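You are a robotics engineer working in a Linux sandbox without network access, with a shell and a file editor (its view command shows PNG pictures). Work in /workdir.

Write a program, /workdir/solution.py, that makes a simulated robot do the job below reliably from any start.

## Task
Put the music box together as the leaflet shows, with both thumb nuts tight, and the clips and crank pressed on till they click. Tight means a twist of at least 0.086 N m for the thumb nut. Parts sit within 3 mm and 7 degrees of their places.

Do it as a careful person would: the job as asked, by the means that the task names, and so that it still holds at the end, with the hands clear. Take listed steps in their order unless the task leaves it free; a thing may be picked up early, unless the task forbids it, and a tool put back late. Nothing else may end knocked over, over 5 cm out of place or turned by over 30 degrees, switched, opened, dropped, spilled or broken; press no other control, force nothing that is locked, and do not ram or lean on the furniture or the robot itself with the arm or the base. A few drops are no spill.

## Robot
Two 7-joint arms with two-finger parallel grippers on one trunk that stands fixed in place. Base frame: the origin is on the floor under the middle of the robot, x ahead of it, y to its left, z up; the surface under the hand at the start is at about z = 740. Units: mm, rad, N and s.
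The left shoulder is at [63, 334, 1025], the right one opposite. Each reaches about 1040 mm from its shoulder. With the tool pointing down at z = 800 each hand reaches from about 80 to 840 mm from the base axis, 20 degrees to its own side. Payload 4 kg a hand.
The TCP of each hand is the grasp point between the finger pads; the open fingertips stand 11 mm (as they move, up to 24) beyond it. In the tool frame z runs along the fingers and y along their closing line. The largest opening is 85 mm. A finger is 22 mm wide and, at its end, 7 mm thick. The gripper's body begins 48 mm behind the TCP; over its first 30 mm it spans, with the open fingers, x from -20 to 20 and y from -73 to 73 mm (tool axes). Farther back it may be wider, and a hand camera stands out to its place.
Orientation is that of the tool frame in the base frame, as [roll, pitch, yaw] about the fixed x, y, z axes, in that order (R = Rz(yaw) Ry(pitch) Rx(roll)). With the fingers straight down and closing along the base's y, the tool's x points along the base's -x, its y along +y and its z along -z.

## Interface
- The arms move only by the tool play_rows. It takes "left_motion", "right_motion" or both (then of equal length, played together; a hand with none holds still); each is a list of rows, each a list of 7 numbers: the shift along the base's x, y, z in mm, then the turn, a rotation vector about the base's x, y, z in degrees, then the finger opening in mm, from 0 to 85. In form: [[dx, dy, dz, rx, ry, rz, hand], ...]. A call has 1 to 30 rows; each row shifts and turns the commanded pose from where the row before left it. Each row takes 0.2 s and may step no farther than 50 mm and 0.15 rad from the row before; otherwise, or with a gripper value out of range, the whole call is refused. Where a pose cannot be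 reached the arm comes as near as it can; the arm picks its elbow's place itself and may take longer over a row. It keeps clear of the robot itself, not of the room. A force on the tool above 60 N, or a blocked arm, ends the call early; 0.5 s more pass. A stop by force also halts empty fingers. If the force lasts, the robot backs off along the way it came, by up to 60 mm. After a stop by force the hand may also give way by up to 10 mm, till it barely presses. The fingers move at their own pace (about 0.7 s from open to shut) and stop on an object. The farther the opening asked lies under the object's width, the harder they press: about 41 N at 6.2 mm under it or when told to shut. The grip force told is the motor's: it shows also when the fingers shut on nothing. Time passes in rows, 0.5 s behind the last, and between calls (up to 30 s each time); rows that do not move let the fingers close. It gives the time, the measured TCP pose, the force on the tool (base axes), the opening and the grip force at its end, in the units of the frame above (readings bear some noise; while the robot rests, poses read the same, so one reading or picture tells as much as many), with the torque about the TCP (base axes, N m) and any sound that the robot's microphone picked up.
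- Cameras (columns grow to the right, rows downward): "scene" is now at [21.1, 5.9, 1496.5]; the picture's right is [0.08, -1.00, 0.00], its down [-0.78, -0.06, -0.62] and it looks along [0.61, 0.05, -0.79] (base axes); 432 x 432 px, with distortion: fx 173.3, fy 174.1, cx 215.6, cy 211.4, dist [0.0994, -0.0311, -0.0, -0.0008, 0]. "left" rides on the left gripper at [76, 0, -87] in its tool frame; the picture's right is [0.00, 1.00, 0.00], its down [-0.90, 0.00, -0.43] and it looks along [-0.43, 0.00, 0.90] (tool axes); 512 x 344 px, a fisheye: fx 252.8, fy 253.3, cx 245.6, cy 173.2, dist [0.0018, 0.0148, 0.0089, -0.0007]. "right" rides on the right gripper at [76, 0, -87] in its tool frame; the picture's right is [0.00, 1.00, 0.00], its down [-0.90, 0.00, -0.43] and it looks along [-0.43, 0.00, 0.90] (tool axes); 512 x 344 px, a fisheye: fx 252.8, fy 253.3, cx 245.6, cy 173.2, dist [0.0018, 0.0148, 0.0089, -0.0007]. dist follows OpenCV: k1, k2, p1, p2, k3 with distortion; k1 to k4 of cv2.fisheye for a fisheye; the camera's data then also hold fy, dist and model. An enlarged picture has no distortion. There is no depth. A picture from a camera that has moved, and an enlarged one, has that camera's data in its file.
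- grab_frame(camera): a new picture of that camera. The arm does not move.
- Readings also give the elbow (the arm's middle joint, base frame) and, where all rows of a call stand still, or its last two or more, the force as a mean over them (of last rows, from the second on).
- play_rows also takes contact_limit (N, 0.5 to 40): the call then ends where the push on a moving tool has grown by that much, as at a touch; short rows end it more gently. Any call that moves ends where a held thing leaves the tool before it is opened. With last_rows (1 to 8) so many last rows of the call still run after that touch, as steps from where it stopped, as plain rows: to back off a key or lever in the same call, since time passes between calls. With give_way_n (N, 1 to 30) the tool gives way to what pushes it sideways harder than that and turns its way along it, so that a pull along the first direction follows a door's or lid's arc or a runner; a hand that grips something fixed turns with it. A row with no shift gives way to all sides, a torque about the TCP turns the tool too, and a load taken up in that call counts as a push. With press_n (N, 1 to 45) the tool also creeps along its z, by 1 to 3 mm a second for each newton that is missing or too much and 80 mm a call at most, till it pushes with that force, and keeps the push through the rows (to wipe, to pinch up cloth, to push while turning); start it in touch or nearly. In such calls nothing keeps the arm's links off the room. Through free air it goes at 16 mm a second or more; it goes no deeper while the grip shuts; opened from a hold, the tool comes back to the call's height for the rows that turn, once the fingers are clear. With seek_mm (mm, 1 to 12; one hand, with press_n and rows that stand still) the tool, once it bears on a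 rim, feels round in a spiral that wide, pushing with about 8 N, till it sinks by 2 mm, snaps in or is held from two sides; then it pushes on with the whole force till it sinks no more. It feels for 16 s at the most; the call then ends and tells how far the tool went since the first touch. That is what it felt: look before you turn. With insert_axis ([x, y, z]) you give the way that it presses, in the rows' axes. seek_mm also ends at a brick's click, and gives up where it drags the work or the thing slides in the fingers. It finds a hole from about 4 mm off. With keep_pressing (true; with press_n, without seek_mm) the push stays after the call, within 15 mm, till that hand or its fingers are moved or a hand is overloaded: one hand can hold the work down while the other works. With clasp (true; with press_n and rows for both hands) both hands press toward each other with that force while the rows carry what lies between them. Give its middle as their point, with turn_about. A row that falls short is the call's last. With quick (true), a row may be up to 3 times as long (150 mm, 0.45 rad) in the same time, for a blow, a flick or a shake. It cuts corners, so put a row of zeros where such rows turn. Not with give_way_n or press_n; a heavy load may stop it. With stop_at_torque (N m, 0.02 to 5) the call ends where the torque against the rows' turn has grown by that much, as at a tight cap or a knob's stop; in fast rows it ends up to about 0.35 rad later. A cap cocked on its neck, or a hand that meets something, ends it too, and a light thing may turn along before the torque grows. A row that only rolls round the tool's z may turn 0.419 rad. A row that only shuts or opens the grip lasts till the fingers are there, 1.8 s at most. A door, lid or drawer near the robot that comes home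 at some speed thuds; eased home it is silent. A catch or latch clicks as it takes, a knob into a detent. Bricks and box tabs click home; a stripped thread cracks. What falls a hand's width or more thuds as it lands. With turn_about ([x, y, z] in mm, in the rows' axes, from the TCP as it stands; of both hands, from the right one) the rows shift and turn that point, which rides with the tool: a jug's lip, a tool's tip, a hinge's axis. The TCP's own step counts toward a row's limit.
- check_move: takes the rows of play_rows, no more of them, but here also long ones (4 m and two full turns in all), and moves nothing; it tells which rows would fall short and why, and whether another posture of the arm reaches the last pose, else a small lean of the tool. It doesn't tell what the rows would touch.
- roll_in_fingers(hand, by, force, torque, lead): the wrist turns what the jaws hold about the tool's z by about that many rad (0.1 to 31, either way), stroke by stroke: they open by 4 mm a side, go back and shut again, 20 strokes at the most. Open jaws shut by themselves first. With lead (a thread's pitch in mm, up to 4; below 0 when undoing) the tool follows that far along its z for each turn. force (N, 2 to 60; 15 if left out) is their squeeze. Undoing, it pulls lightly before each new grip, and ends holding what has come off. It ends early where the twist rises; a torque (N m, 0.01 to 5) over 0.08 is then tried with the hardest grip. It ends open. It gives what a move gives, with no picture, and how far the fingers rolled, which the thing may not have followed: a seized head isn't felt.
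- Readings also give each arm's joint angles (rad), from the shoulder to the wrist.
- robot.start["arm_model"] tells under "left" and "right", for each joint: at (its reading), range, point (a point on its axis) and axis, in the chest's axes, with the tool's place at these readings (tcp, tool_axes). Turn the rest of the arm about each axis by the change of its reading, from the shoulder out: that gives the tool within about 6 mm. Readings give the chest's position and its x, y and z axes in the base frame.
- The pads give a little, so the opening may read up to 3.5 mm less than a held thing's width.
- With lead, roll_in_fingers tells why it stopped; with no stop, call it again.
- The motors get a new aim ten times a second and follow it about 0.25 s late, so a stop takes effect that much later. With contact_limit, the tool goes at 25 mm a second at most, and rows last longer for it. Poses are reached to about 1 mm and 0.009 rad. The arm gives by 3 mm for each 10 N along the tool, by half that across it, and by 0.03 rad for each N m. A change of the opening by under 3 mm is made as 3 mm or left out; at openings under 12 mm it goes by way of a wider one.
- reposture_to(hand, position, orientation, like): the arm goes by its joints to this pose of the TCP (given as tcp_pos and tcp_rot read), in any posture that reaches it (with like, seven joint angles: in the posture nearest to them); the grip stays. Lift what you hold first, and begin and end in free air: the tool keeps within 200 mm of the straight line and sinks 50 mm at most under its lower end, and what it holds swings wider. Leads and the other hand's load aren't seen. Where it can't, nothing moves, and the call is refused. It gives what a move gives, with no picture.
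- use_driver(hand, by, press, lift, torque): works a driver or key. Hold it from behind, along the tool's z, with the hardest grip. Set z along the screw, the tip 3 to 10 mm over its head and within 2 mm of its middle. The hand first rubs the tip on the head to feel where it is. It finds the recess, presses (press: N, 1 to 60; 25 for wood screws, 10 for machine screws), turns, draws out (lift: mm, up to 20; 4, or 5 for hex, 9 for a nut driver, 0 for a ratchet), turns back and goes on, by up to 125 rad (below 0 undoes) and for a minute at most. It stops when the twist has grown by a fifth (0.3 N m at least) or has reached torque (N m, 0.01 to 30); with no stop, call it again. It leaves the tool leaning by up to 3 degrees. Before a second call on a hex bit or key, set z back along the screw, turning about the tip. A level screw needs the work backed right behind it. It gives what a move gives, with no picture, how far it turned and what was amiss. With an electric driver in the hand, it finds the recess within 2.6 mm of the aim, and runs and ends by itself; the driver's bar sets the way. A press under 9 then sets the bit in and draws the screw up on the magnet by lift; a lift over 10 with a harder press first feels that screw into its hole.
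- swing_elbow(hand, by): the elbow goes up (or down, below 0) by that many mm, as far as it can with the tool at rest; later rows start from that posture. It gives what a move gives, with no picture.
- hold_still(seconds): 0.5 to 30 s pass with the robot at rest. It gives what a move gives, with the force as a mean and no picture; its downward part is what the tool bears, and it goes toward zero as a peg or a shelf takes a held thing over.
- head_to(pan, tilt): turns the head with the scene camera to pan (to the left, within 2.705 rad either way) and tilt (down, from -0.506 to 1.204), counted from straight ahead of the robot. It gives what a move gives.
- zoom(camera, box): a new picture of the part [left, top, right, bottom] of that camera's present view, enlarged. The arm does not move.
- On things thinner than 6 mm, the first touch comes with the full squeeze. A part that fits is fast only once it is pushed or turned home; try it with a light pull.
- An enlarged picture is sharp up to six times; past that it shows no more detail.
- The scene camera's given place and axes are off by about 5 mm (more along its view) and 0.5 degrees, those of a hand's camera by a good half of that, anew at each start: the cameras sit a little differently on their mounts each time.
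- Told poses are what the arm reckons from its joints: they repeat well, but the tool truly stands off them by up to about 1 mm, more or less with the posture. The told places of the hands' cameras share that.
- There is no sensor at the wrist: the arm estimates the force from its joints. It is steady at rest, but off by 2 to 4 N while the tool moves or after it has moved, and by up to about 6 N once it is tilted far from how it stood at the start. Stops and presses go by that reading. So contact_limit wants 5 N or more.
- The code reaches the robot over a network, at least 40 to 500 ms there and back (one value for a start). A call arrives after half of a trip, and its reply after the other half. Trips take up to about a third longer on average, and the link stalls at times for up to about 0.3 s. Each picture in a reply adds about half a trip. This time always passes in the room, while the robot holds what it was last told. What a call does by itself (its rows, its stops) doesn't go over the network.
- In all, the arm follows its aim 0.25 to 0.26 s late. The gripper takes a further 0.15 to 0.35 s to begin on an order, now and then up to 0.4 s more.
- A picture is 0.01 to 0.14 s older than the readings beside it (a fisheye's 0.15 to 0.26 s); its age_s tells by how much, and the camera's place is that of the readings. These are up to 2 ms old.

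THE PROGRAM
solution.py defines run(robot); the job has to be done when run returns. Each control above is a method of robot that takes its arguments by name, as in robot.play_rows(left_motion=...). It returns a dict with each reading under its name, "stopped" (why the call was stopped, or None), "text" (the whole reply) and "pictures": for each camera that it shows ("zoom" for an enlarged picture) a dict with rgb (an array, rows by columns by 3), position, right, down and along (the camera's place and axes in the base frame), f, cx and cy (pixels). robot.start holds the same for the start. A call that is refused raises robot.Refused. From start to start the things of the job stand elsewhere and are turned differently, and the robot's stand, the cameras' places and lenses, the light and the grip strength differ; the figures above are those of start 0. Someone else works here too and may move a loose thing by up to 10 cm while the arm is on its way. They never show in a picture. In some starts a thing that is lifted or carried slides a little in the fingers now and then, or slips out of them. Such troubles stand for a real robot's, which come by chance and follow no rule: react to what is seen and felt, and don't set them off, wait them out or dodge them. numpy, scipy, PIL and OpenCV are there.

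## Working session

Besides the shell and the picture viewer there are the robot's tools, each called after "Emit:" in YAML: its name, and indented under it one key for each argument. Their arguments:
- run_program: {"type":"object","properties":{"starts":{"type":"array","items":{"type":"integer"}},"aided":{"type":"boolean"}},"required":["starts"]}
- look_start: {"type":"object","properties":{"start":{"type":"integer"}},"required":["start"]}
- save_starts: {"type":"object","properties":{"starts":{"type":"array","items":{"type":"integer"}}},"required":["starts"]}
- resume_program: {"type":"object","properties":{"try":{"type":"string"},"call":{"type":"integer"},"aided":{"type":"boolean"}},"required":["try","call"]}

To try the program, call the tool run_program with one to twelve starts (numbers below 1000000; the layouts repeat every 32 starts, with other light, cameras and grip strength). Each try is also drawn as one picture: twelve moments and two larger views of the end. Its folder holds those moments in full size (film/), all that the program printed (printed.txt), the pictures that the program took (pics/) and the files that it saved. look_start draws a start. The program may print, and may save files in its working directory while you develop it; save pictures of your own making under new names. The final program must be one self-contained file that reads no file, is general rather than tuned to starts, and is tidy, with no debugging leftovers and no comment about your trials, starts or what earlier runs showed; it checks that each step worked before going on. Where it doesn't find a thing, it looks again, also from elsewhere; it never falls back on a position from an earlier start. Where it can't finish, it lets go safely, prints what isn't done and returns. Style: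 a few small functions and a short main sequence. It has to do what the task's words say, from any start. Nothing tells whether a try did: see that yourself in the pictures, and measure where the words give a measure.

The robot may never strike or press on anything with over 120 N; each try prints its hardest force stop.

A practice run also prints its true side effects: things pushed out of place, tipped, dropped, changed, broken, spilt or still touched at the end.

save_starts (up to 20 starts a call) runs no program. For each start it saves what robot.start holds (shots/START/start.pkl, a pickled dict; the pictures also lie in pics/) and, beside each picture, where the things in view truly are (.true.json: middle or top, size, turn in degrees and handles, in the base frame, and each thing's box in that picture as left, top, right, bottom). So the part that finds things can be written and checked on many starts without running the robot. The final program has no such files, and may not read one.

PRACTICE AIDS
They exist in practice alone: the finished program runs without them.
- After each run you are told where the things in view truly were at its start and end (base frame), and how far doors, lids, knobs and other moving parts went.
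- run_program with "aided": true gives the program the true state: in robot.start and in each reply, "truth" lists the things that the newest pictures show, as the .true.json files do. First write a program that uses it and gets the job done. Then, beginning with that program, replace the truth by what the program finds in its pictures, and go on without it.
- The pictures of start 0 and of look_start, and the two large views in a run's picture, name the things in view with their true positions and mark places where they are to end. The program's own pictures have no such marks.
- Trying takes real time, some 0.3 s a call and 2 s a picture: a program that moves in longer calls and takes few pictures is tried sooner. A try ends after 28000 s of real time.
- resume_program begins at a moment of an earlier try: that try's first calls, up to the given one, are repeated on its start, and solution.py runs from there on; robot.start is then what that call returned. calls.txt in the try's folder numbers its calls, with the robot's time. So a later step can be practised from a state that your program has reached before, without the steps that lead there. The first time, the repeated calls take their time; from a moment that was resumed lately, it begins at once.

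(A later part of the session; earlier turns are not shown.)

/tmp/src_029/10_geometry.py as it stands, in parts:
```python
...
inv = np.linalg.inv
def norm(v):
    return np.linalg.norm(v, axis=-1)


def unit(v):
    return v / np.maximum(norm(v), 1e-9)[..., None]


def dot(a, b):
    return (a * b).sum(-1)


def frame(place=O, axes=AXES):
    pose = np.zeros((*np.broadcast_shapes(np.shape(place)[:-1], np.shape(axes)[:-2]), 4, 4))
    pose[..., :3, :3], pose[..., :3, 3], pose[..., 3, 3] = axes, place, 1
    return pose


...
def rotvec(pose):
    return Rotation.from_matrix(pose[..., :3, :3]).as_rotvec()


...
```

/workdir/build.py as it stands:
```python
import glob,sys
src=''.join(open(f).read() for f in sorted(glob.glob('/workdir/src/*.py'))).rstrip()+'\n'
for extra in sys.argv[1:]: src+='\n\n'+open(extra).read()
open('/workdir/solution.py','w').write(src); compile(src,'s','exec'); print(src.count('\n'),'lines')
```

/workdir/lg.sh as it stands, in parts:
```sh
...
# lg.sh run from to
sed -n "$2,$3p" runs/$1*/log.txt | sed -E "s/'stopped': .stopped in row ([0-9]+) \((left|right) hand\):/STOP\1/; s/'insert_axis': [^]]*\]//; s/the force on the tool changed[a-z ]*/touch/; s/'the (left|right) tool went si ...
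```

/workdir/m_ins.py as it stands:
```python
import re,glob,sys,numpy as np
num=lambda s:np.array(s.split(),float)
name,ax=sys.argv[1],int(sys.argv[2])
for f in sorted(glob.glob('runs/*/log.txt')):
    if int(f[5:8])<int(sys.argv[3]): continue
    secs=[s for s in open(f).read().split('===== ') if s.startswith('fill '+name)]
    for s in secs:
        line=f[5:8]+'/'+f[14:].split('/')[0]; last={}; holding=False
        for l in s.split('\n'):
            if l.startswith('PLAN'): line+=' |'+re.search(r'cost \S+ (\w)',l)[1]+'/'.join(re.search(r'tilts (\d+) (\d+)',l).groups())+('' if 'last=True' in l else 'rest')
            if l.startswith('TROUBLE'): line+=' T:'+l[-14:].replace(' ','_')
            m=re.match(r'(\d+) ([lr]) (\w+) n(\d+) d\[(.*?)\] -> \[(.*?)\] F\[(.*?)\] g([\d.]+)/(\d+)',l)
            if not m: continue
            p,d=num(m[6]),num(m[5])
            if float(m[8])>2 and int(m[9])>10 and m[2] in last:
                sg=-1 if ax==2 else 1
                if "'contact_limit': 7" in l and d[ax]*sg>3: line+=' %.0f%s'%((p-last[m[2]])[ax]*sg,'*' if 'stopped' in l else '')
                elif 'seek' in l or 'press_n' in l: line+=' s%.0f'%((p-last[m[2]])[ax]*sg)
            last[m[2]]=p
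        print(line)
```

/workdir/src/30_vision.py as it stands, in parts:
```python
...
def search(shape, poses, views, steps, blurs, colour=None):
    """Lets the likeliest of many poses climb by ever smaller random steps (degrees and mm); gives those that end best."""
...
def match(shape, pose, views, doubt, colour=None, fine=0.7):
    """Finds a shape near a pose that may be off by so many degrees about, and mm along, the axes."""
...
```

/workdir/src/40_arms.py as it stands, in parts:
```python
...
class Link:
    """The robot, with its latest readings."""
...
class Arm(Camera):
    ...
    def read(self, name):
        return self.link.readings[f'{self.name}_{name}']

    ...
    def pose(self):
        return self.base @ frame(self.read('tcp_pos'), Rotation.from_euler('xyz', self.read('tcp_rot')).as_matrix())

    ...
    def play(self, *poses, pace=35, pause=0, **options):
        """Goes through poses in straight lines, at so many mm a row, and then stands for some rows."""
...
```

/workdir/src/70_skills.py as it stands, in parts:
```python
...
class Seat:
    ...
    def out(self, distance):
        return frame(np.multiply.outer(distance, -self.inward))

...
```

```bash
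cd /workdir && cp -r src keep/src_037 && python3 build.py && cp solution.py keep/solution_037_plain.py; ls runs/037_start91 | grep -v "^d[0-9]" ; grep -c TROUBLE runs/037*/log.txt | tr '\n' ' '; echo; grep -h TROUBLE runs/037*/log.txt | cut -c1-90 | sort | uniq -c; cat res.py; for n in "trinket 0" "crank 1" "bearing 2" "pin 2"; do python3 m_ins.py $n 37 | tr '\n' ';' | sed 's/037\///g'; echo; done
```

```text
1868 lines
calls.txt
film
film.png
log.txt
pics
printed.txt
solution.py
runs/037_start123/log.txt:1 runs/037_start74/log.txt:0 runs/037_start75/log.txt:0 runs/037_start76/log.txt:1 runs/037_start77/log.txt:1 runs/037_start78/log.txt:0 runs/037_start79/log.txt:0 runs/037_start80/log.txt:2 runs/037_start81/log.txt:0 runs/037_start83/log.txt:1 runs/037_start84/log.txt:2 runs/037_start91/log.txt:1 
      2 TROUBLE the bearing clip is no longer where it was
      1 TROUBLE the fingers missed the bearing clip
      1 TROUBLE the left arm was stopped in row 5 (left hand): the held thing left the tool; the c
      1 TROUBLE the pin cylinder does not sit right
      1 TROUBLE the right arm was stopped in row 7 (right hand): the held thing left the tool; the
      1 TROUBLE the right arm was stopped in row 9 (right hand): the held thing left the tool; the
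      1 TROUBLE the thumb nut is no longer where it was
      1 TROUBLE the trinket drawer does not go in
# dev: only the cylinder, aimed off
del SEATS[1:]
_insert=insert; _once=[1]
def insert(bench,seat,end):
    off=(-1.5 if inv(bench.arms[0].base)[1,3]>60 else 1.7) if _once and _once.pop() else 0
    log('OFF',off); _insert(bench,seat,frame(off*Y)@end)
123 |r5/0 38;74 |r11/0 38;75 |r2/0 3* 4* 3* 37;76 |r4/0 39;77 |r2/0 4* 38;78 |r8/0 39;79 |r9/0 38;80 |r7/0 3* 3* 4* 4* 4* 3* 3* 3* 3* T:does_not_go_in |r2/0 38;81 |r7/0 39;83 |r2/0 39;84 |r4/0 3* 3* 3* 3* 38;91 |r5/0 3* 38;
123 |r16/45 14;74 |r31/30 4* 4* 14;75 |r31/30 14;76 |r32/30 14;77 |r16/45 14;78 |r1/0rest |l45/52rest |r31/30 4* 4* 14;79 |r31/30 14;80 |r16/15rest |l44/52rest |r30/30 13;81 |r15/45 13;83 |r30/30 4* 4* 14;84 |r31/30 T:e_measured_one |r45/52rest |r31/30 13;91 |r15/45 14;
123 |l33/60 8 s2 s1 s-0;123 |l4/0rest 19 |r54/45 2* 9 s0 s1 s-0;74 |l28/60 2* 2* 3* 2* 8 s1 s1 s-0;74 |r44/45rest 19 |l47/45 3* 3* 2* 2* 8 s1 s1 s-0;75 |l32/60 9 s0 s0 s-1;75 |l0/0rest 21 |r28/60 9 s1 s1 s-0;76 |l30/60 9 s1 s2 s-0;76 |l15/15rest 19* 0 |l43/45rest 18* 0 |r54/45 2* 8 s2 s-0;77 |l34/60 T:e_bearing_clip |l34/60 10 s3 s0 s-1;77 |l3/0rest 21 |r28/60 9 s1 s1 s-0;78 |l28/60 4* 3* 4* 9 s3 s-0;78 |l2/0rest 19 |r46/45 9 s0 s1 s-0;79 |l30/60 2* 2* 2* 2* 9 s1 s0 s-1;79 |l44/45 2* 9 s1 s1 s-0;80 |l45/45 3* 9 s0 s1 s-0;80 |l0/0rest 20 |r28/60 10 s3 s-0;81 |l30/60 9 s1 s1 s-0;81 |r31/60 8 s0 s0 s-1;83 |l31/60 2* 8 s2 s-0;83 |l12/15rest 18* 0 |r32/60 T:r_where_it_was |r29/60 3* 2* 3* 9 s2 s-0;84 |l49/45 3* 8 s2 s-0;84 |l7/0rest 21 |r39/60 3* 2* 3* 2* 3* 2* 9 s1 s0 s-1;91 |l46/45 0* 7 s1 s-0;91 |l4/0rest 20* |r54/45 T:r_where_it_was |l44/45 3* 8 s1 s0 s-1;
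123 |l15/15 4* s5 T:_not_sit_right |l20/15 6* s8;74 |l30/30 12*;75 |l15/15 14*;76 |l14/15 13*;77 |l41/30 13*;78 |l30/30 4* s10;79 |l41/30 13*;80 |l0/0 14*;81 |l15/15 4* s10;83 |l1/0 2* s6;84 |l15/15 13*;91 |l15/15 4* s8;
```

View /workdir/runs/037_start78/film.png

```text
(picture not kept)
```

```bash
cd /workdir && cat > m_casemove.py <<'EOF'
import re,glob,sys,numpy as np
num=lambda s:np.array(s.split(),float)
for f in sorted(glob.glob('runs/*/log.txt')):
    if int(f[5:8])<int(sys.argv[1]): continue
    step='';call=0; out=[]
    for l in open(f):
        if l.startswith('====='): step=' '.join(l.split()[1:3])
        m=re.match(r'(\d+) ',l); call=m[1] if m else call
        m=re.match(r'  d\d+ match case ([\d.]+) at \[(.*?)\] moved \[(.*?)\] \[(.*?)\]',l)
        if m and step.startswith('fill') and float(m[1])>.6 and (np.linalg.norm(num(m[3])[:2])>3.5 or abs(num(m[4])[2])>1.2): out.append(f'{step}@{call} {num(m[3])[:2].round()} {num(m[4])[2]:.1f}deg')
    if out: print(f[5:-8],out)
EOF
python3 m_casemove.py 36; grep -n "match case" runs/037_start78/log.txt | awk '{print $1,$5,$7,$8,$9,$10}' | tr -d '[]' | awk '{printf "%s(%s,%s) ",$1,$3,$4}'; grep -n "=====" runs/037_start78/log.txt | tail -11 | cut -c1-40 | tr '\n' ';'
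```

```text
036_start63 ['fill clear@451 [ 3. -2.] -0.0deg']
036_start67 ['fill crank@489 [-10.   5.] -6.3deg']
036_start68 ['fill trinket@541 [ 1. -2.] -2.0deg']
036_start69 ['fill crank@528 [ 4. -0.] 0.6deg']
036_start70 ['fill crank@477 [6. 3.] 2.5deg']
036_start73 ['fill comb@272 [-3.  4.] -0.5deg']
037_start78 ['fill crank@553 [4. 3.] 1.5deg']
12:(-6.66,3.54) 19:(-6.69,4.78) 90:(0.44,0.47) 93:(0.46,0.4) 96:(0.52,0.31) 106:(-0.14,0.08) 120:(0.52,0.21) 123:(0.55,0.5) 126:(0.64,0.51) 131:(0.48,0.34) 136:(0.58,0.4) 141:(0.59,0.34) 184:(0.53,-1.11) 187:(0.61,-1.17) 190:(0.46,-0.83) 211:(0.02,-1.74) 214:(-0.05,-1.62) 217:(0.14,-1.39) 225:(0.58,-1.89) 239:(0.42,-1.43) 242:(0.34,-1.4) 245:(0.37,-1.36) 254:(0.01,-1.3) 268:(0.24,-1.36) 271:(0.42,-1.44) 274:(0.18,-1.35) 282:(0.08,-1.12) 297:(0.91,-0.12) 300:(1.1,0.16) 303:(0.9,0.26) 315:(0.59,-0.) 350:(-0.09,-1.53) 353:(0.06,-1.45) 356:(-0.01,-1.33) 369:(0.48,-1.) 383:(0.22,-1.11) 392:(0.62,-1.51) 395:(0.76,-1.76) 415:(1.53,-2.08) 472:(1.6,-1.44) 482:(1.95,-1.94) 485:(2.24,-2.09) 490:(2.48,-2.01) 495:(2.53,-2.26) 520:(4.49,-2.08) 525:(4.73,-1.44) 551:(9.09,1.31) 555:(8.95,1.16) 588:(8.65,0.94) 589:(8.65,0.93) 590:(8.65,0.93) 593:(10.46,0.56) 596:(10.29,0.88) 597:(10.29,0.89) 598:(10.29,0.89) 607:(9.83,0.98) 78:===== fill pin cylinder t 237.4;108:===== fill bearing clip t 296.1;148:===== fill bearing clip t 380.9;198:===== fill flywheel t 513.7;227:===== fill comb block t 562.2;256:===== fill steel comb t 616.5;284:===== fill thumb nut t 659.9;317:===== fill thumb nut t 914.5;371:===== fill trinket drawer t 1235.7;417:===== fill crank t 1336.3;576:===== fill clear cover t 1751.2;
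```

```bash
cd /workdir && sed -n '494,551p' runs/037_start78/log.txt | sed -E 's/ +/ /g; s/dj[0-9.]+//; s/.insert_axis.: \[[^]]*\]//' | cut -c1-150; echo; grep -n "match case" runs/036_start67/log.txt | awk '$0~/-6\.[23]/' | tail -2
```

```text
 d140 match crank 0.89 at [ 18.67 -152.71 55.6 ] moved [-0.1 -0.62 -0.14] [ 2.08 -0.03 0.4 ]
 d141 match case 0.92 at [ 2.53 -2.26 42.88] moved [ 0.1 -0.17 0.38] [-0.12 0.11 0.01]
496 r play n2 d[1.69 2.45 1.22] -> [ 20.39 -165.2 60.56] F[0.2 0.3 0.4] g12.8/38  
497 r play n10 d[ 0.57 13.99 -0. ] -> [ 21.03 -151.27 60.16] F[ 0.6 -0.4 0.9] g12.8/38  {'contact_limit': 7} 
498 r play n3 d[0. 0. 0.] -> [ 20.92 -151.07 60.16] F[ 0.1 -0.4 0.9] g20.4/0  
499 r play n14 d[-0.47 0.02 30. ] -> [ 20.73 -151.28 90.26] F[-0.7 0.3 -1.1] g20.4/0  {'contact_limit': 15} 
500 r play n5 d[-0.53 0.02 33.74] -> [ 19.72 -151.11 123.56] F[ 0.5 0.7 -1.2] g20.4/0  
501 r play n3 d[0. 0. 0.] -> [ 19.92 -151.01 123.36] F[ 0.9 -0.1 -1.2] g0.0/28  
502 r play n5 d[ -0.67 -9.49 -35.87] -> [ 19.85 -160.81 88.16] F[ 1.6 -0.5 1.2] g0.0/28  
503 r play n10 d[ 0.48 18.79 -0.67] -> [ 20.1 -150.4 87.26] F[ 0. -2. 0.2] g0.0/28  {'contact_limit': 7} {'stopped': 'stopped in row 8 (right hand): t
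504 r play n6 d[-0.12 8.39 0.23] -> [ 20.6 -150.28 87.56] F[-0.2 -2.3 2.3] g0.0/28  {'contact_limit': 7} {'stopped': 'stopped in row 5 (right hand): t
505 r play n7 d[0. 0. 0.] -> [ 20.96 -149.07 87.66] F[ -5.6 -20. 4. ] g0.0/28  {'press_n': 20, } 
506 r play n7 d[0. 0. 0.] -> [ 21.42 -147.85 87.96] F[ -8.6 -31.3 5.6] g0.0/28  {'press_n': 33, } 
507 r play n7 d[0. 0. 0.] -> [ 24.2 -147.16 86.06] F[-1.1 -3.2 0.7] g0.0/28  {'press_n': 45, } {'stopped': 'stopped in row 7 (right hand): the arm was
508 r play n7 d[0. 0. 0.] -> [ 25.31 -144.52 87.06] F[-11.9 -33.6 8. ] g0.0/28  {'press_n': 45, } {'stops so far': 1}
509 r play n8 d[ 0.09 2.1 -0. ] -> [ 26.23 -145.19 87.16] F[-1.2 -5. 0.2] g0.0/27  {'stopped': 'stopped in row 8 (right hand): the arm was blocked; th
510 r play n7 d[0. 0. 0.] -> [ 26.34 -145.39 86.96] F[-0.8 -3.5 -0.3] g0.0/28  {'press_n': 4, } {'stops so far': 2}
511 r play n5 d[ -0.81 -19.98 0. ] -> [ 26.17 -164.41 87.06] F[-0.1 0.2 0.8] g0.0/28  {'stops so far': 2}
512 l play n5 d[-0. 0. 30.] -> [ 20.17 54.38 111.24] F[ 4.8 -1.1 5.3] g0.0/29  {'stops so far': 2}
513 l play n5 d[ 2. -0.9 29.5] -> [ 20.1 53.58 138.64] F[ 1.3 -0.3 1.2] g0.0/30  {'stops so far': 2}
514 l play n2 d[ 2.1 -0.1 2.1] -> [ 22.01 53.15 140.74] F[ 0.7 -1.3 1.7] g0.0/31  {'stops so far': 2}
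515 l play n6 d[ 5.14 149.91 80. ] -> [ 22.15 204.04 220.34] F[ 0.6 -1.2 0.6] g0.0/31  {'stops so far': 2}
516 l repo n1 d[0 0 0] -> [-336.74 620.9 289.74] F[ 3.5 -0.8 -0.5] g0.0/30  {'stops so far': 2}
517 r play n8 d[-54.55 10.62 102.76] -> [ -28.15 -155.7 189.76] F[-0.3 0.4 -0.9] g0.0/28  {'stops so far': 2}
518 r play n3 d[0. 0. 0.] -> [ -28.55 -155.71 189.96] F[-0.5 0.7 0.4] g85.2/0  {'stops so far': 2}
520 r play n6 d[70.21 46.85 4.5 ] -> [ 39.57 -106.83 193.76] F[ 0.7 0.2 -0.6] g85.2/0  {'stops so far': 2}
 d142 match case 0.81 at [ 4.49 -2.08 43.11] moved [2.04 0.26 0.61] [-0.28 -0.03 0.14]
 d143 match crank 0.80 at [ 23.35 -135.2 56.79] moved [ 1.37 -1. -1.65] [6.64 0.41 0.94]
523 r play n30 d[-18.76 -64.42 -2.4 ] -> [ 24.75 -170.06 191.16] F[-0.1 0.5 0.6] g85.2/0  {'stops so far': 2}
524 r play n5 d[-1.94 -6.66 -0.25] -> [ 22.91 -177.82 191.16] F[0.9 1.2 0.4] g85.2/0  {'stops so far': 2}
526 r play n6 d[-66.97 51.45 -8.87] -> [ -45.58 -127.96 182.26] F[ 1. -1.1 1. ] g85.2/0  {'stops so far': 2}
 d144 match case 0.77 at [ 4.73 -1.44 43.01] moved [0.21 0.85 0.51] [0.02 0.09 0.05]
 d145 match crank 0.86 at [ 23.16 -134.66 57.28] moved [ 0.79 -1.04 -0.36] [6.67 0.21 1.32]
529 r repo n1 d[0 0 0] -> [-299.12 -499.56 290.96] F[1.3 1.2 0.7] g85.2/0  {'stops so far': 2}
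530 l play n24 d[ 339.9 -579.82 -171.15] -> [ 23.02 52.98 119.44] F[ 0.8 -1.5 2.3] g0.0/31  {'stops so far': 2}
531 l play n7 d[ -0. 0.08 -11.85] -> [ 23.31 53.39 111.14] F[0.5 0.5 8.6] g0.0/28  {'contact_limit': 7} {'stops so far': 2}
532 l play n7 d[0. 0. 0.] -> [ 23.3 53.59 110.64] F[-11.6 8.6 40.4] g0.0/28  {'press_n': 40, } {'stops so far': 2}
533 l play n6 d[-1.74 1.29 -0. ] -> [ 23.2 53.59 110.64] F[-8.2 6.3 39.2] g0.0/28  {'press_n': 40, , 'keep_pressing': True} {'stops so far': 2}
534 r play n3 d[0. 0. 0.] -> [-298.71 -499.65 291.26] F[ 0.7 -0.7 1. ] g0.0/27  {'stops so far': 2}
535 r play n19 d[ 332.03 329.3 -203.77] -> [ 23.58 -158.79 88.36] F[ 0.1 -0.4 0.2] g0.0/27  {'stops so far': 2}
536 r play n10 d[-0.68 17.78 -0.87] -> [ 22.68 -149.81 87.96] F[-1.6 -2.8 1.6] g0.0/28  {'contact_limit': 7} {'stopped': 'stopped in row 8 (right hand
537 r play n6 d[-0.08 8.78 -0.47] -> [ 22.58 -149.72 87.66] F[-0.4 -2.9 2.2] g0.0/28  {'contact_limit': 7} {'stopped': 'stopped in row 5 (right hand):
538 r play n7 d[0. 0. 0.] -> [ 22.74 -148.51 88.16] F[ -5.9 -19.3 4.2] g0.0/28  {'press_n': 20, } {'stops so far': 2}
539 r play n7 d[0. 0. 0.] -> [ 23.21 -147.6 88.16] F[ -8.4 -32.3 4.8] g0.0/28  {'press_n': 33, } {'stops so far': 2}
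540 r play n7 d[0. 0. 0.] -> [ 32.19 -143.9 85.76] F[-0.9 -3.3 1.2] g0.0/27  {'press_n': 45, } {'stopped': 'stopped in row 7 (right hand): the arm was
541 r play n7 d[0. 0. 0.] -> [ 33.6 -141.25 86.36] F[-14.5 -35.8 8.8] g0.0/28  {'press_n': 45, } {'stops so far': 3}
542 r play n8 d[ 0.08 2.1 -0. ] -> [ 34.22 -141.83 86.26] F[-1.1 -3.4 0.5] g0.0/27  {'stopped': 'stopped in row 8 (right hand): the arm was blocked; t
543 r play n7 d[0. 0. 0.] -> [ 34.22 -141.83 86.06] F[-0.8 -4. 0.7] g0.0/27  {'press_n': 4, } {'stops so far': 4}
544 r play n5 d[ -0.74 -19.99 0. ] -> [ 34.62 -159.72 86.06] F[ 0.4 -0.4 1. ] g0.0/26  {'stops so far': 4}
545 l play n5 d[-0. 0. 30.] -> [ 23.61 56.1 111.34] F[2.9 0.8 3.7] g0.0/28  {'stops so far': 4}
546 l play n5 d[ 3.1 1.2 29.4] -> [ 24.82 55.84 137.54] F[ 1.3 -2.5 0.4] g0.0/30  {'stops so far': 4}
547 l play n2 d[1.9 1.5 3.2] -> [ 26.87 57.31 140.24] F[ 0.4 -2.1 1.6] g0.0/31  {'stops so far': 4}
548 l play n6 d[ 5.14 149.91 80. ] -> [ 26.41 207.99 220.34] F[ 3.2 -0.2 -0.4] g0.0/30  {'stops so far': 4}
549 l repo n1 d[0 0 0] -> [-337.14 620.98 290.14] F[ 2.4 -2.2 -0.1] g0.0/30  {'stops so far': 4}
550 r play n9 d[-54.24 36.64 107.1 ] -> [ -20.84 -125.74 192.76] F[-0.4 0. 0.2] g0.0/26  {'stops so far': 4}
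551 r play n3 d[0. 0. 0.] -> [ -20.74 -125.74 192.76] F[-0.4 0.2 0.3] g85.2/0  {'stops so far': 4}
553 r play n6 d[ 67.79 -49.96 -3.56] -> [ 48. -173.99 189.06] F[-0.4 0. -0.4] g85.2/0  {'stops so far': 4}
 d146 match case 0.83 at [ 9.09 1.31 43.3 ] moved [4.43 2.73 0.8 ] [-0. -0.01 1.51]

491:  d133 match case 0.77 at [-8.13  9.22 42.11] moved [-10.1    4.81  -0.39] [-0.06  0.18 -6.27]
```

```bash
cd /workdir && sed -n '552,575p' runs/037_start78/log.txt | sed -E 's/ +/ /g; s/dj[0-9.]+//; s/.insert_axis.: \[[^]]*\]//; s/.stops so far.: [0-9]+//' | cut -c1-150; cat > m_push.py <<'EOF'
import re,glob,sys,numpy as np
num=lambda s:np.array(s.split(),float)
for f in sorted(glob.glob('runs/*/log.txt')):
    if int(f[5:8])<int(sys.argv[2]): continue
    for s in [s for s in open(f).read().split('===== ') if s.startswith('fill '+sys.argv[1])]:
        line=f[5:8]+'/'+f[14:].split('/')[0]; prev=''
        for l in s.split('\n'):
            m=re.match(r'(\d+) ([lr]) (\w+) n(\d+) d\[(.*?)\] -> \[(.*?)\] F\[(.*?)\] g([\d.]+)/(\d+)',l)
            if not m: continue
            p=re.search(r"press_n': (\d+)",l); p=p[1] if p else ('52' if prev=='45' else '')
            prev=p
            if p and p not in('40','4','10','14'):
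                F=num(m[7]); line+=f' {p}'+(f'({F[0]:.0f},{F[1]:.0f},{F[2]:.0f})' if p in('33','45','52') and 'stopped' not in l and 'heard' not in l else '')+('B' if 'stopped' in l else '')
            if 'heard' in l: line+='!'+re.search(r"heard': '(\w+)",l)[1][:2]
        print(line,end='; ')
EOF
python3 m_push.py crank 20
```

```text
 d147 match crank 0.83 at [ 32.5 -131.39 55.64] moved [ 2.33 -1.03 -2.24] [ 5.82 -4.93 0.34]
556 r play n12 d[-17.51 56.49 9.13] -> [ 29.3 -117.08 198.36] F[ 0.1 -1.2 0.1] g85.2/0  {}
558 r play n6 d[-27.33 -78.79 -17.43] -> [ 4.33 -196.85 180.56] F[0.7 0.6 1.1] g85.2/0  {}
 d148 match case 0.84 at [ 8.95 1.16 43.14] moved [-0.15 -0.15 0.64] [-0.03 0.13 0.07]
 d149 match crank 0.77 at [ 32. -130.79 55.79] moved [ 1.77 -0.32 -2.01] [ 5.8 -5.41 -0.19]
561 r repo n1 d[0 0 0] -> [-299.42 -499.47 291.06] F[ 1.5 -0.6 -0.1] g85.2/0  {}
562 l play n24 d[ 343.21 -576.87 -171.35] -> [ 25.13 55.55 117.44] F[ 2.6 -2. 1.3] g0.0/30  {}
563 l play n6 d[ 0.71 0.53 -9.85] -> [ 26.44 55.5 111.24] F[-1. 0.2 5.4] g0.0/28  {'contact_limit': 7} {}
564 l play n7 d[0. 0. 0.] -> [ 26.13 55.69 110.74] F[-15. 8.7 39.8] g0.0/28  {'press_n': 40, } {}
565 l play n7 d[-2.25 1.3 -0. ] -> [ 26.12 55.79 110.74] F[-9.8 5. 39.3] g0.0/28  {'press_n': 40, , 'keep_pressing': True} {}
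566 r play n3 d[0. 0. 0.] -> [-299.14 -498.96 291.46] F[-0.6 -0.7 -0.6] g0.0/31  {}
567 r play n19 d[ 340.59 331.43 -203.98] -> [ 31.34 -157.33 88.46] F[1.1 0.4 0. ] g0.0/30  {}
568 r play n10 d[-0.83 19.43 -0.98] -> [ 30.16 -146.06 88.56] F[ 0.2 -2.4 0.7] g0.0/28  {'contact_limit': 7} {'stopped': 'stopped in row 8 (right hand
569 r play n6 d[-0.03 8.13 -1.08] -> [ 30.46 -146.05 88.26] F[-0.1 -3.2 0. ] g0.0/29  {'contact_limit': 7} {'stopped': 'stopped in row 5 (right hand):
570 r play n7 d[0. 0. 0.] -> [ 30.82 -144.74 88.36] F[ -5.9 -19.5 4.2] g0.0/28  {'press_n': 20, } {}
571 r play n7 d[0. 0. 0.] -> [ 31.57 -143.12 88.26] F[ -5.5 -31.7 6.5] g0.0/28  {'press_n': 33, } {'heard': 'snap', }
572 r play n7 d[0. 0. 0.] -> [ 31.41 -144.32 88.16] F[-0.5 -4.8 -0.3] g0.0/28  {'press_n': 4, } {}
573 r play n5 d[ -0.19 -20. 0. ] -> [ 30.86 -161.15 88.06] F[ 0.9 0.1 -0.2] g0.0/31  {}
574 r play n2 d[ 0.91 -3.2 0.1 ] -> [ 31.77 -164.52 87.46] F[0. 0. 0.1] g0.0/31  {}
575 l play n5 d[-0. 0. 30.] -> [ 25.58 57.07 111.44] F[ 4.3 -4.2 4.8] g0.0/31  {}
576 l play n5 d[ 1.4 -1.3 29.3] -> [ 25.3 56.36 138.04] F[ 1.1 -0.1 -0.8] g0.0/30  {}
577 l play n2 d[ 1.7 -0.6 2.7] -> [ 27.24 55.33 139.64] F[ 1.1 -2.5 -1. ] g0.0/30  {}
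578 l play n6 d[ 5.14 149.91 80. ] -> [ 27.08 206.11 220.24] F[ 1.1 -1.1 -0.6] g0.0/30  {}
579 l repo n1 d[0 0 0] -> [-336.54 621.1 289.64] F[ 2.6 -2.4 2.2] g0.0/30  {}
020/17 20 33(-1,-28,6) 45B 45(2,-20,4) 52!sn; 020/19 20 33(-6,-33,4) 45B 45!sn; 020/32 20 33!sn; 020/33 20 33!sn; 020/34 20 33(-11,-30,7) 45B 45!sn; 020/35 20 33(-11,-30,7) 45B!sn; 020/36 20!sn; 020/37 20 33(-6,-33,7) 45!sn; 020/40 20 33!sn; 020/44 20 33(-6,-32,6) 45B 45(-7,-35,6) 52(-6,-35,5) 20 33(-9,-33,6) 45B!sn; 020/48 20 33(-10,-33,8) 45B 45!sn; 021/38 20 33!sn; 021/39 20 33!sn; 021/41 20 33!sn; 021/42 20 33(-6,-29,4) 45B 45B 52(-1,-5,0) 20 33B!sn; 021/43 20 33(-14,-32,7) 45B!sn; 021/45 20 33(-12,-29,6) 45B 45(-6,-31,4) 52(-8,-31,4) 20 33(-12,-33,6) 45B 45(-10,-33,4) 52B 20 33!sn; 021/46 20!sn; 021/47 20 33(-10,-30,7) 45B 45B!sn; 021/49 20 33!sn; 021/51 20 33!sn; 021/66 20 33(-13,-30,4) 45B 45(-10,-32,6) 52B 20 33(-12,-32,5) 45B!sn; 021/82 20 33(-7,-33,5) 45B 45(-8,-35,6) 52!sn; 032/24 20 33!sn; 032/52 20 33!sn; 032/53 20!sn; 032/54 20 33!sn; 032/55 20 33!sn; 032/56 20 33B 45B!sn; 032/57 20!sn; 032/58 20 33(-6,-33,8) 45B!sn; 032/60!th 20 33!sn; 032/61 20 33(-11,-32,7) 45B!sn; 032/62 20 33(-6,-30,2) 45B 45B!sn; 036/59 20!sn; 036/63 20!sn; 036/64 20 33(-6,-32,7) 45B 45(-8,-33,8) 52B 20 33(-6,-31,9) 45B!sn; 036/65 20 33(-3,-31,3) 45B 45B!sn; 036/67 20 33(-8,-30,4) 45B 45(-1,-1,-1) 52(-0,-1,-1) 20 33!sn; 036/68 20 33(-3,-32,4) 45B 45(-9,-35,8) 52B!sn; 036/69 20 33(-5,-32,6) 45B 45(-8,-36,8) 52(-7,-36,7) 20 33!sn; 036/70 20 33(-10,-32,9) 45B 45(-1,-31,8) 52B 20 33(-8,-30,7) 45B!sn; 036/71 20 33!sn; 036/72 20 33!sn; 036/73 20 33(-6,-32,5) 45B!sn; 036/91; 037/123 20 33!sn; 037/74 20!sn; 037/75 20 33(-10,-32,9) 45!sn; 037/76 20 33!sn; 037/77 20 33!sn; 037/78 20 33(-9,-31,6) 45B 45(-12,-34,8) 52B 20 33(-8,-32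,5) 45B 45(-14,-36,9) 52B 20 33!sn; 037/79 20 33!sn; 037/80 20 33!sn; 037/81 20 33!sn; 037/83 20 33!sn; 037/84 20!sn; 037/91 20 33!sn; 
```

```bash
cd /workdir; sed -n '502,508p' runs/037_start78/calls.txt | cut -c1-260; grep -n "^505 \|^507 " runs/037_start78/log.txt | cut -c1-400; cat > x_crank.py <<'EOF'
def run(robot):
    link=Link(robot); link.readings.setdefault('arm_model',None)
    print(list(robot.start.keys()))
    class A(Arm):
        def __init__(s,name): s.link,s.name,s.base,s.gap=link,name,frame(),0.0
    arm,other=A('right'),A('left')
    np.set_printoptions(precision=1,suppress=True,linewidth=200)
    inward=unit(np.array(INWARD)); p0=arm.pose; j0=np.array(arm.read('joint angles'))
    print('tool z',p0[:3,2].round(2).tolist(),'x',p0[:3,0].round(2).tolist(),j0)
    def say(tag):
        r=link.readings; print(tag,(arm.pose-p0)[:3,3],np.degrees(rotvec(arm.pose@inv(p0))),'F',arm.force,'L',other.force,str(r['stopped'])[-70:-40],link.clicked); link.clicked=False
    EXPERIMENT(arm,other,inward,say)
EOF
```

```text
502 1567.7 s play_rows
503 1570.0 s play_rows
504 1571.7 s play_rows
505 1573.8 s play_rows
506 1575.9 s play_rows
507 1578.4 s play_rows
508 1580.5 s play_rows
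505:505 r play n7 d[0. 0. 0.] -> [  20.96 -149.07   87.66] F[ -5.6 -20.    4. ] g0.0/28 dj0.15 {'press_n': 20, 'insert_axis': [0.040518302818921575, 0.9991787963806474, -2.2288879297328554e-13]} 
507:507 r play n7 d[0. 0. 0.] -> [  24.2  -147.16   86.06] F[-1.1 -3.2  0.7] g0.0/28 dj0.11 {'press_n': 45, 'insert_axis': [0.040518302818921575, 0.9991787963806474, -2.2288879297328554e-13]} {'stopped': 'stopped in row 7 (right hand): the arm was blocked; the commanded pose is n', 'stops so far': 1}
```

```bash
cd /workdir && cat > x_e1.py <<'EOF'
INWARD=(0.0405,0.9992,0)
def EXPERIMENT(arm,other,inward,say):
    say('start')
    for force in (15,22,28,33,38,42,45,45,45):
        side=arm.force-dot(arm.force,inward)*inward
        arm.play(frame(0.4*side*(force>15))@arm.pose,pace=1,pause=5,press_n=force,insert_axis=inward.tolist()); say(force)
EOF
python3 build.py x_crank.py x_e1.py
```

```text
1890 lines
```

Emit:
resume_program:
  try: "037_start78"
  call: 504

```text
start 78: the program ran to its end; ended at 1592 s after 9 calls; force stops 0; side effects: music clip2 is still touched; music crank is still touched; picture: runs/038_start78/film.png
truly, at the start (base frame, mm): pin cylinder middle [710.0, 228.0, 772.0], turned -2.0 degrees; comb block middle [450.0, 192.0, 758.0], turned 88.0 degrees; steel comb middle [524.0, 143.0, 759.0], turned -92.0 degrees; flywheel middle [765.0, -284.0, 759.0], turned 50.0 degrees; trinket drawer middle [485.0, -437.0, 765.0], turned -173.0 degrees; clear cover middle [625.0, -424.0, 789.0], turned 99.0 degrees; bearing clip middle [483.0, 255.0, 754.0], turned 153.0 degrees; bearing clip middle [764.0, 329.0, 754.0], turned -42.0 degrees; thumb nut middle [630.0, 74.0, 755.0], turned -169.0 degrees; thumb nut middle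 [739.0, 101.0, 755.0], turned 101.0 degrees; crank middle [744.0, -348.0, 755.0], turned -95.0 degrees; music box case middle [646.0, -71.0, 789.0], turned -92.0 degrees; music box work board middle [601.0, -70.0, 758.0], turned -92.0 degrees
truly, at the end (base frame, mm): pin cylinder middle [673.0, -102.0, 818.0], turned 1.0 degrees; comb block middle [621.0, -78.0, 804.0], turned 90.0 degrees; steel comb middle [632.0, -78.0, 817.0], turned -89.0 degrees; flywheel middle [628.0, -1.0, 813.0], turned 113.0 degrees; trinket drawer middle [611.0, -70.0, 769.0], turned -90.0 degrees; clear cover middle [627.0, -424.0, 789.0], turned 99.0 degrees; bearing clip middle [673.0, -132.0, 825.0], turned -88.0 degrees; bearing clip middle [672.0, -20.0, 825.0], turned 90.0 degrees; thumb nut middle [621.0, -54.0, 827.0], turned -179.0 degrees; thumb nut middle [621.0, -102.0, 827.0], turned -170.0 degrees; crank middle [675.0, -202.0, 806.0], turned 1.0 degrees; music box case middle [655.0, -70.0, 789.0], turned -89.0 degrees; music box work board middle [603.0, -70.0, 758.0], turned -92.0 degrees; music box leaflet middle [940.0, 28.0, 873.0], turned -74.0 degrees
['stopped', 'text', 't', 'left_tcp_pos', 'left_tcp_rot', 'left_force', 'left_still pressing with', 'left_ft_torque', 'left_finger_gap', 'left_grip_force', 'left_joint angles', 'left_elbow', 'right_tcp_pos', 'right_tcp_rot', 'right_force', 'right_ft_torque', 'right_finger_gap', 'right_grip_force', 'right_joint angles', 'right_elbow', "right joints allow a turn about the tool's z of", 'chest position', 'chest axes', 'head pan, tilt', 'stopped in row 5 (right hand)', 'pictures', 'arm_model']
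tool z [0.0, 0.25, -0.97] x [0.04, 0.97, 0.25] [-0.   0.9 -0.2  1.2 -0.1  1.   1.5]
start [0. 0. 0.] [-0.  0.  0.] F [-0.2 -2.3  2.3] L [-7.4  4.4 38.6] ommanded pose now lies on the  False
15 [0.3 1.1 0.3] [-0.8  0.1 -0.3] F [ -2.3 -14.8   3.9] L [-7.3  4.6 38.6]  False
22 [0.4 1.6 0.5] [-1.4  0.2 -0.8] F [ -3.  -21.5   1.7] L [-7.2  4.6 38.6]  False
28 [0.3 2.5 0.7] [-1.9  0.2 -1. ] F [ -3.1 -27.9   1.2] L [-7.3  4.9 38.6]  False
33 [0.6 3.2 0.8] [-2.9  0.1 -0.7] F [ -3.5 -30.2   1.5] L [-7.2  5.3 38.6]  False
38 [1.5 4.3 1.1] [-5.3 -0.4  0.7] F [-0.8 -1.7  0.7] L [-7.4  6.  39.4] hand): the arm was blocked; th True
42 [1.6 5.9 2.1] [-8.4  0.1  0.1] F [ -8.8 -32.    6.4] L [-7.2  6.5 39.4]  False
45 [7.7 9.6 3.1] [-13.6  -1.4   2.2] F [-0.1 -3.1  0.4] L [-6.3  7.1 39.3] hand): the arm was blocked; th False
45 [ 8.2 10.9  3.3] [-16.1  -0.7   1.3] F [-11.2 -35.3   6.6] L [-5.8  7.9 38.9]  False
45 [14.  12.9  4.2] [-20.1  -2.    2.8] F [-1.5 -1.9  1.2] L [-5.5  9.5 38.5] hand): the arm was blocked; th False
```

```bash
cd /workdir; python3 m_push.py bearing 21 | tr ';' '\n' | sed 's/ 16 24//' | awk 'NF>3' | tr '\n' ';'; echo; python3 m_push.py bearing 21 | tr ';' '\n' | awk '{print $NF}' | sort | uniq -c | tr '\n' ' '; grep -n "def beyond" -A5 src/10_geometry.py; grep -n "def apart" -A4 src/10_geometry.py; grep -n GIVE src/*.py
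```

```text
 021/39 20 33(-11,-7,33) 45(-15,-8,44) 45(-15,-8,44) 52(-16,-9,47) 20!sn; 021/43 20 33(-13,-8,34) 45(-18,-10,45) 45(-18,-10,45) 52(-18,-11,46) 16 24 20 33(-14,-9,33) 45(-18,-11,45) 45(-18,-12,45) 52(-18,-12,47) 20 33!sn; 021/45 20 33(-14,6,34) 45(-19,9,46) 45(-19,8,44) 52(-20,9,47) 16 24!sn; 021/49 20 33(-14,-7,34) 45(-18,-9,45) 45(-18,-9,45) 52(-19,-8,46) 20 33!sn; 021/66 20 33(-15,4,33) 45(-21,7,45) 45(-21,7,45) 52(-20,7,47) 16 24!sn; 021/82 20 33(-12,-5,32) 45(-17,-7,44) 45(-16,-7,45) 52(-16,-7,46) 20 33!sn; 032/56 20 33(-17,-2,33) 45!sn; 032/59 16 24 20 33(-13,-7,34) 45(-18,-10,45) 45(-18,-9,45) 52(-18,-10,47) 20 33!sn; 032/61 20 33(-13,6,33) 45(-19,8,46) 45(-18,7,44) 52(-19,8,47) 20 33!sn; 036/64 20 33(-13,6,33) 45(-18,7,46) 45(-16,7,44) 52(-17,7,47) 20 33!sn; 036/68 20 33(-11,9,32) 45(-16,13,45) 45(-16,13,45) 52(-16,12,46) 16 24 20 33(-11,10,33) 45(-16,13,45) 45(-15,12,45) 52(-16,12,47) 16 24!sn; 036/69 20 33(-11,2,33) 45(-16,2,45) 45(-15,2,45) 52(-17,2,48) 20!sn; 036/73 20 33(-11,8,33) 45(-15,9,45) 45(-14,9,45) 52(-15,9,46) 20 33!sn; 037/75 20 33(-13,7,34) 45(-18,9,45) 45(-17,9,45) 52(-18,9,47) 20 33!sn; 037/81 20 33(-15,-6,33) 45(-20,-8,45) 45(-20,-8,45) 52(-21,-8,47) 20 33!sn; 037/84 20 33(-11,-4,32) 45(-15,-4,44) 45(-15,-4,46) 52(-16,-4,49) 20 33!sn;
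      1        21 16!sn       3 20!sn      52 24!sn      19 33!sn       1 45!sn 97:def beyond(value, easy, limit):
98-    """A cost that is 0 up to an easy value, grows to 1 at a limit and is endless past it."""
99-    share = np.maximum((value - easy) / (limit - easy), 0)
100-    return np.where(share > 1, np.inf, share ** 2)
101-
102-
83:def apart(a, b):
84-    """By how many degrees two poses are turned against each other."""
85-    return np.degrees(np.arccos(np.clip(((a * b)[..., :3, :3].sum((-1, -2)) - 1) / 2, -1, 1)))
86-
87-
src/70_skills.py:4:GIVE = 0.15     # how far the arm gives for each newton
src/70_skills.py:192:        arm.press(-Z, 40, GIVE * arm.force * (1, 1, 0), keep_pressing=True)
src/70_skills.py:249:            arm.play(frame(2 * GIVE * (force - 45) * inward) @ arm.pose, pace=0.5, pause=3)
```

```bash
cd /workdir && cat > m_clipfail.py <<'EOF'
import re,glob,sys,numpy as np
num=lambda s:np.array(s.split(),float)
for f in sorted(glob.glob('runs/*/log.txt')):
    if int(f[5:8])<int(sys.argv[1]): continue
    for k,s in enumerate([s for s in open(f).read().split('===== ') if s.startswith('fill bearing')]):
        if "'press_n': 45" not in s: continue
        L=s.split('\n'); i=[n for n,l in enumerate(L) if "'press_n': 45" in l][0]
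        g=[l for l in L[:i] if "'press_n': 24" in l][-1]
        m=re.match(r'(\d+) ([lr]) (\w+) n(\d+) d\[(.*?)\] -> \[(.*?)\] F\[(.*?)\] g([\d.]+)/(\d+)',g)
        after=[l for l in L[i:] if 'match clip' in l][:1]
        print(f[5:-8],k,re.findall(r'tilts \d+ (\d+)',s[:s.index(g)])[-1],m[1],m[2],num(m[7]).round(),[re.sub(' +',' ',a.replace('match clip','').split(' at')[0]+a.split('moved')[1]) for a in after])
EOF
python3 m_clipfail.py 21; grep -n "^CLIP" -A6 src/20_parts.py
```

```text
021_start39 1 60 195 r [-1. -3. 24.] [' d55 0.89 [-0.38 -0.07 0.95] [-0.33 0. -0.24]']
021_start43 1 60 201 r [-6. -5. 24.] [' d60 0.84 [ 0.2 2.99 -0.79] [ 0.46 -0.18 0.75]']
021_start45 0 60 177 l [-9.  3. 25.] [' d54 0.79 [ 0.34 -2.71 -0.21] [-1.89 0.2 -0.69]']
021_start49 1 60 185 r [-6. -4. 24.] [' d49 0.86 [0.17 0.13 1.56] [-0.9 0.34 -0.41]']
021_start66 0 60 197 l [-7.  2. 24.] [' d56 0.80 [-0.07 -3.33 0.08] [-2.84 0.16 -1.97]']
021_start82 1 60 192 r [-8. -4. 24.] [' d57 0.87 [-0.46 0.25 0.77] [-0.22 -0.06 1.17]']
032_start56 1 45 188 r [-11.  -4.  24.] []
032_start59 1 15 314 r [-7. -6. 25.] [' d88 0.83 [0.42 0.34 0.36] [ 0.68 -0.71 -0.55]']
032_start61 0 60 134 l [-6.  7. 24.] [' d40 0.89 [ 0.12 -0.26 0.25] [0.72 1.09 0.54]']
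036_start64 0 45 140 l [-6.  4. 24.] [' d42 0.89 [-0.13 -0.04 0.89] [-0.5 0.31 -0.17]']
036_start68 0 60 132 l [-4.  5. 24.] [' d40 0.85 [ 0.08 -5.41 -0.91] [ 4.01 -0.25 0.29]']
036_start69 0 60 201 l [-4.  2. 24.] [' d57 0.92 [-0.44 -0.32 0.87] [-0.79 -0.24 -0.44]']
036_start73 0 60 131 l [-3.  3. 24.] [' d40 0.86 [0.32 0.14 0.25] [-0.31 0.5 0.52]']
037_start75 0 60 140 l [-8.  7. 24.] [' d42 0.90 [ 0.06 -0.21 0.06] [0.22 0.91 0.67]']
037_start81 1 60 201 r [-9. -4. 24.] [' d51 0.87 [-0.13 0.31 1.74] [-0.86 0.45 -0.13]']
037_start84 1 60 240 r [-5. -7. 24.] [' d70 0.89 [-0.09 -0.06 0.85] [-0.81 0.05 0.3 ]']
66:CLIP = Kind('bearing clip', Shape([
67-    Box((-16.7, -6, 7.5), (16.7, 6, 17), 'black', 1), *mirrored((13.2, -6, 0), (16.7, 6, 9), 0, 'black', 0.8)], 1.2),
68-    'black', spins(2), [Y, Z, -Z, X], [],
69-    [((0, 0, 9), [X], 33.4), ((3, 0, 11), [Y, -Y], 12), ((0, 0, 12.25), [Z, -Z], 9.5), ((12, 0, 8.5), [Z, -Z], 17)])
70-FLYWHEEL = Kind('flywheel', Shape([
71-    Lathe(O, 2, [(0, 1.7), (0.6, 2.35), (24, 2.35)], 'steel'),
72-    rod(O, 2, 24, 36, 11, 'red', 1), rod(O, 2, 36, 38, 3, 'red')], 1.2),
```

```bash
cd /workdir && n=$(grep -n "^137 " runs/037_start75/log.txt | cut -d: -f1); sed -n "$((n-2)),$((n+31))p" runs/037_start75/log.txt | sed -E 's/ +/ /g; s/dj[0-9.]+//; s/.insert_axis.: \[[^]]*\]//; s/.stops so far.: [0-9]+//; s/contact_limit/cl/; s/.stopped.: .*/STOP/' | cut -c1-125 | grep -v "g85"
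```

```text
 d39 match clip 0.94 at [18.43 51.69 86.92] moved [-0. 0.06 0.14] [ 0.05 0.13 -0.09]
 d40 match case 0.87 at [ 0.62 1.5 41.07] moved [ 0.27 0.14 -1.43] [0.13 0.19 0.01]
137 l play n2 d[ 0.65 -0.16 -0.49] -> [18.85 70.91 91.34] F[-0.4 1.8 2.4] g33.7/38  
138 l play n7 d[-0. 0. -9.] -> [18.5 71.59 82.24] F[-0.1 2.4 2.8] g33.7/39  {'cl': 7} 
139 l play n7 d[0. 0. 0.] -> [18.9 71.52 81.74] F[-4.9 5.3 16.7] g33.7/39  {'press_n': 16, } 
140 l play n7 d[0. 0. 0.] -> [19.39 71.66 81.34] F[-7.7 7. 24.2] g33.7/38  {'press_n': 24, } 
141 l play n7 d[0. 0. 0.] -> [18.81 71.41 82.14] F[0.1 1.6 3.8] g33.7/38  {'press_n': 4, } 
142 l play n3 d[0. 0. 0.] -> [18.81 71.41 82.14] F[-0.1 1.6 3.1] g40.7/0  
143 l play n14 d[-0.52 0.03 30. ] -> [ 18.99 71.73 111.74] F[-0.4 0.4 1.9] g40.7/0  {'cl': 15} 
144 l play n3 d[-0.33 0.02 17.95] -> [ 18.09 71.66 130.04] F[-1. 1.2 2.2] g40.7/0  
145 l play n3 d[0. 0. 0.] -> [ 18.09 71.66 130.04] F[-1. 1.2 2.3] g0.0/25  
146 l play n10 d[ -0.52 -20.92 -6.47] -> [ 19.57 49.81 124.44] F[0.3 1.5 0. ] g0.0/25  
147 l play n10 d[ -0.32 0.98 -19.37] -> [ 19.2 50.78 111.74] F[0.1 0.6 1.2] g0.0/29  {'cl': 7} {STOP
148 l play n5 d[-0.02 -0.02 -6.67] -> [ 19.29 50.89 111.74] F[0.4 0.6 1.2] g0.0/29  {'cl': 7} {STOP
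149 l play n7 d[0. 0. 0.] -> [ 19.55 51.41 110.54] F[-7.4 4.8 19.5] g0.0/29  {'press_n': 20, } 
150 l play n7 d[0. 0. 0.] -> [ 19.55 51.41 110.04] F[-13.2 7.4 33.8] g0.0/30  {'press_n': 33, } 
151 l play n7 d[0. 0. 0.] -> [ 19.64 51.52 110.24] F[-17.7 9.2 44.9] g0.0/29  {'press_n': 45, } 
152 l play n7 d[0. 0. 0.] -> [ 19.85 51.43 110.24] F[-17.4 9.2 44.9] g0.0/29  {'press_n': 45, } 
153 l play n8 d[-0. 0. -2.1] -> [ 20.05 51.45 110.24] F[-18.4 8.6 47.1] g0.0/29  
154 l play n7 d[0. 0. 0.] -> [ 19.91 50.63 112.04] F[-0.3 1.2 4.3] g0.0/29  {'press_n': 4, } 
155 l play n5 d[ 0. -0. 20.] -> [ 19.46 51.3 128.64] F[-0.6 1.4 -0.4] g0.0/25  
156 l play n2 d[ 0.4 -0.7 3.4] -> [ 20.46 49.97 132.24] F[-0.6 1.1 -0.4] g0.0/26  
157 l play n6 d[-6.78 38.4 85.23] -> [ 9.84 87.57 217.44] F[-1. 0.8 0.5] g0.0/25  
 d41 match case 0.77 at [ 0.35 1.26 41.67] moved [-0.12 -0.34 -0.83] [-0.06 0.08 0.04]
 d42 match clip 0.90 at [18.67 51.06 76.57] moved [ 0.06 -0.21 0.06] [0.22 0.91 0.67]
164 l play n3 d[0. 0. 0.] -> [-376.44 520.38 289.84] F[-0.7 0.6 0.9] g0.0/29  
165 l play n22 d[ 358.66 -498.21 -166.27] -> [ 20.32 51.77 121.74] F[-0.7 0.7 0. ] g0.0/29  
166 l play n9 d[ -0.94 -0.51 -16.67] -> [ 19.6 52.11 111.94] F[-0.7 0.3 1.1] g0.0/29  {'cl': 7} {STOP
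167 l play n5 d[-0.24 -0.91 -6.87] -> [ 19.6 52.01 111.94] F[-0.7 0.5 1. ] g0.0/29  {'cl': 7} {STOP
168 l play n7 d[0. 0. 0.] -> [ 19.8 52.03 111.44] F[-9. 4.6 20.6] g0.0/30  {'press_n': 20, } 
169 l play n7 d[0. 0. 0.] -> [ 19.49 52.21 110.34] F[-14.5 7.1 33. ] g0.0/28  {'press_n': 33, } {'heard': 'snap'}
```

```bash
cd /workdir && sed -i "s/arm,other=A('right'),A('left')/arm,other=A(HAND_),A('left'); arm.gap=0.0/; /robot.start.keys/d" x_crank.py && cat > x_e2.py <<'EOF'
INWARD=(0,0,-1); HAND_='left'
def EXPERIMENT(arm,other,inward,say):
    say('start')
    for force in (12,20,27,33,39,45,4,20,33):
        side=arm.force-dot(arm.force,inward)*inward
        arm.play(frame(0.4*side*(force>15))@arm.pose,pace=1,pause=5,press_n=force,insert_axis=inward.tolist()); say(force)
EOF
python3 build.py x_crank.py x_e2.py
```

```text
1889 lines
```

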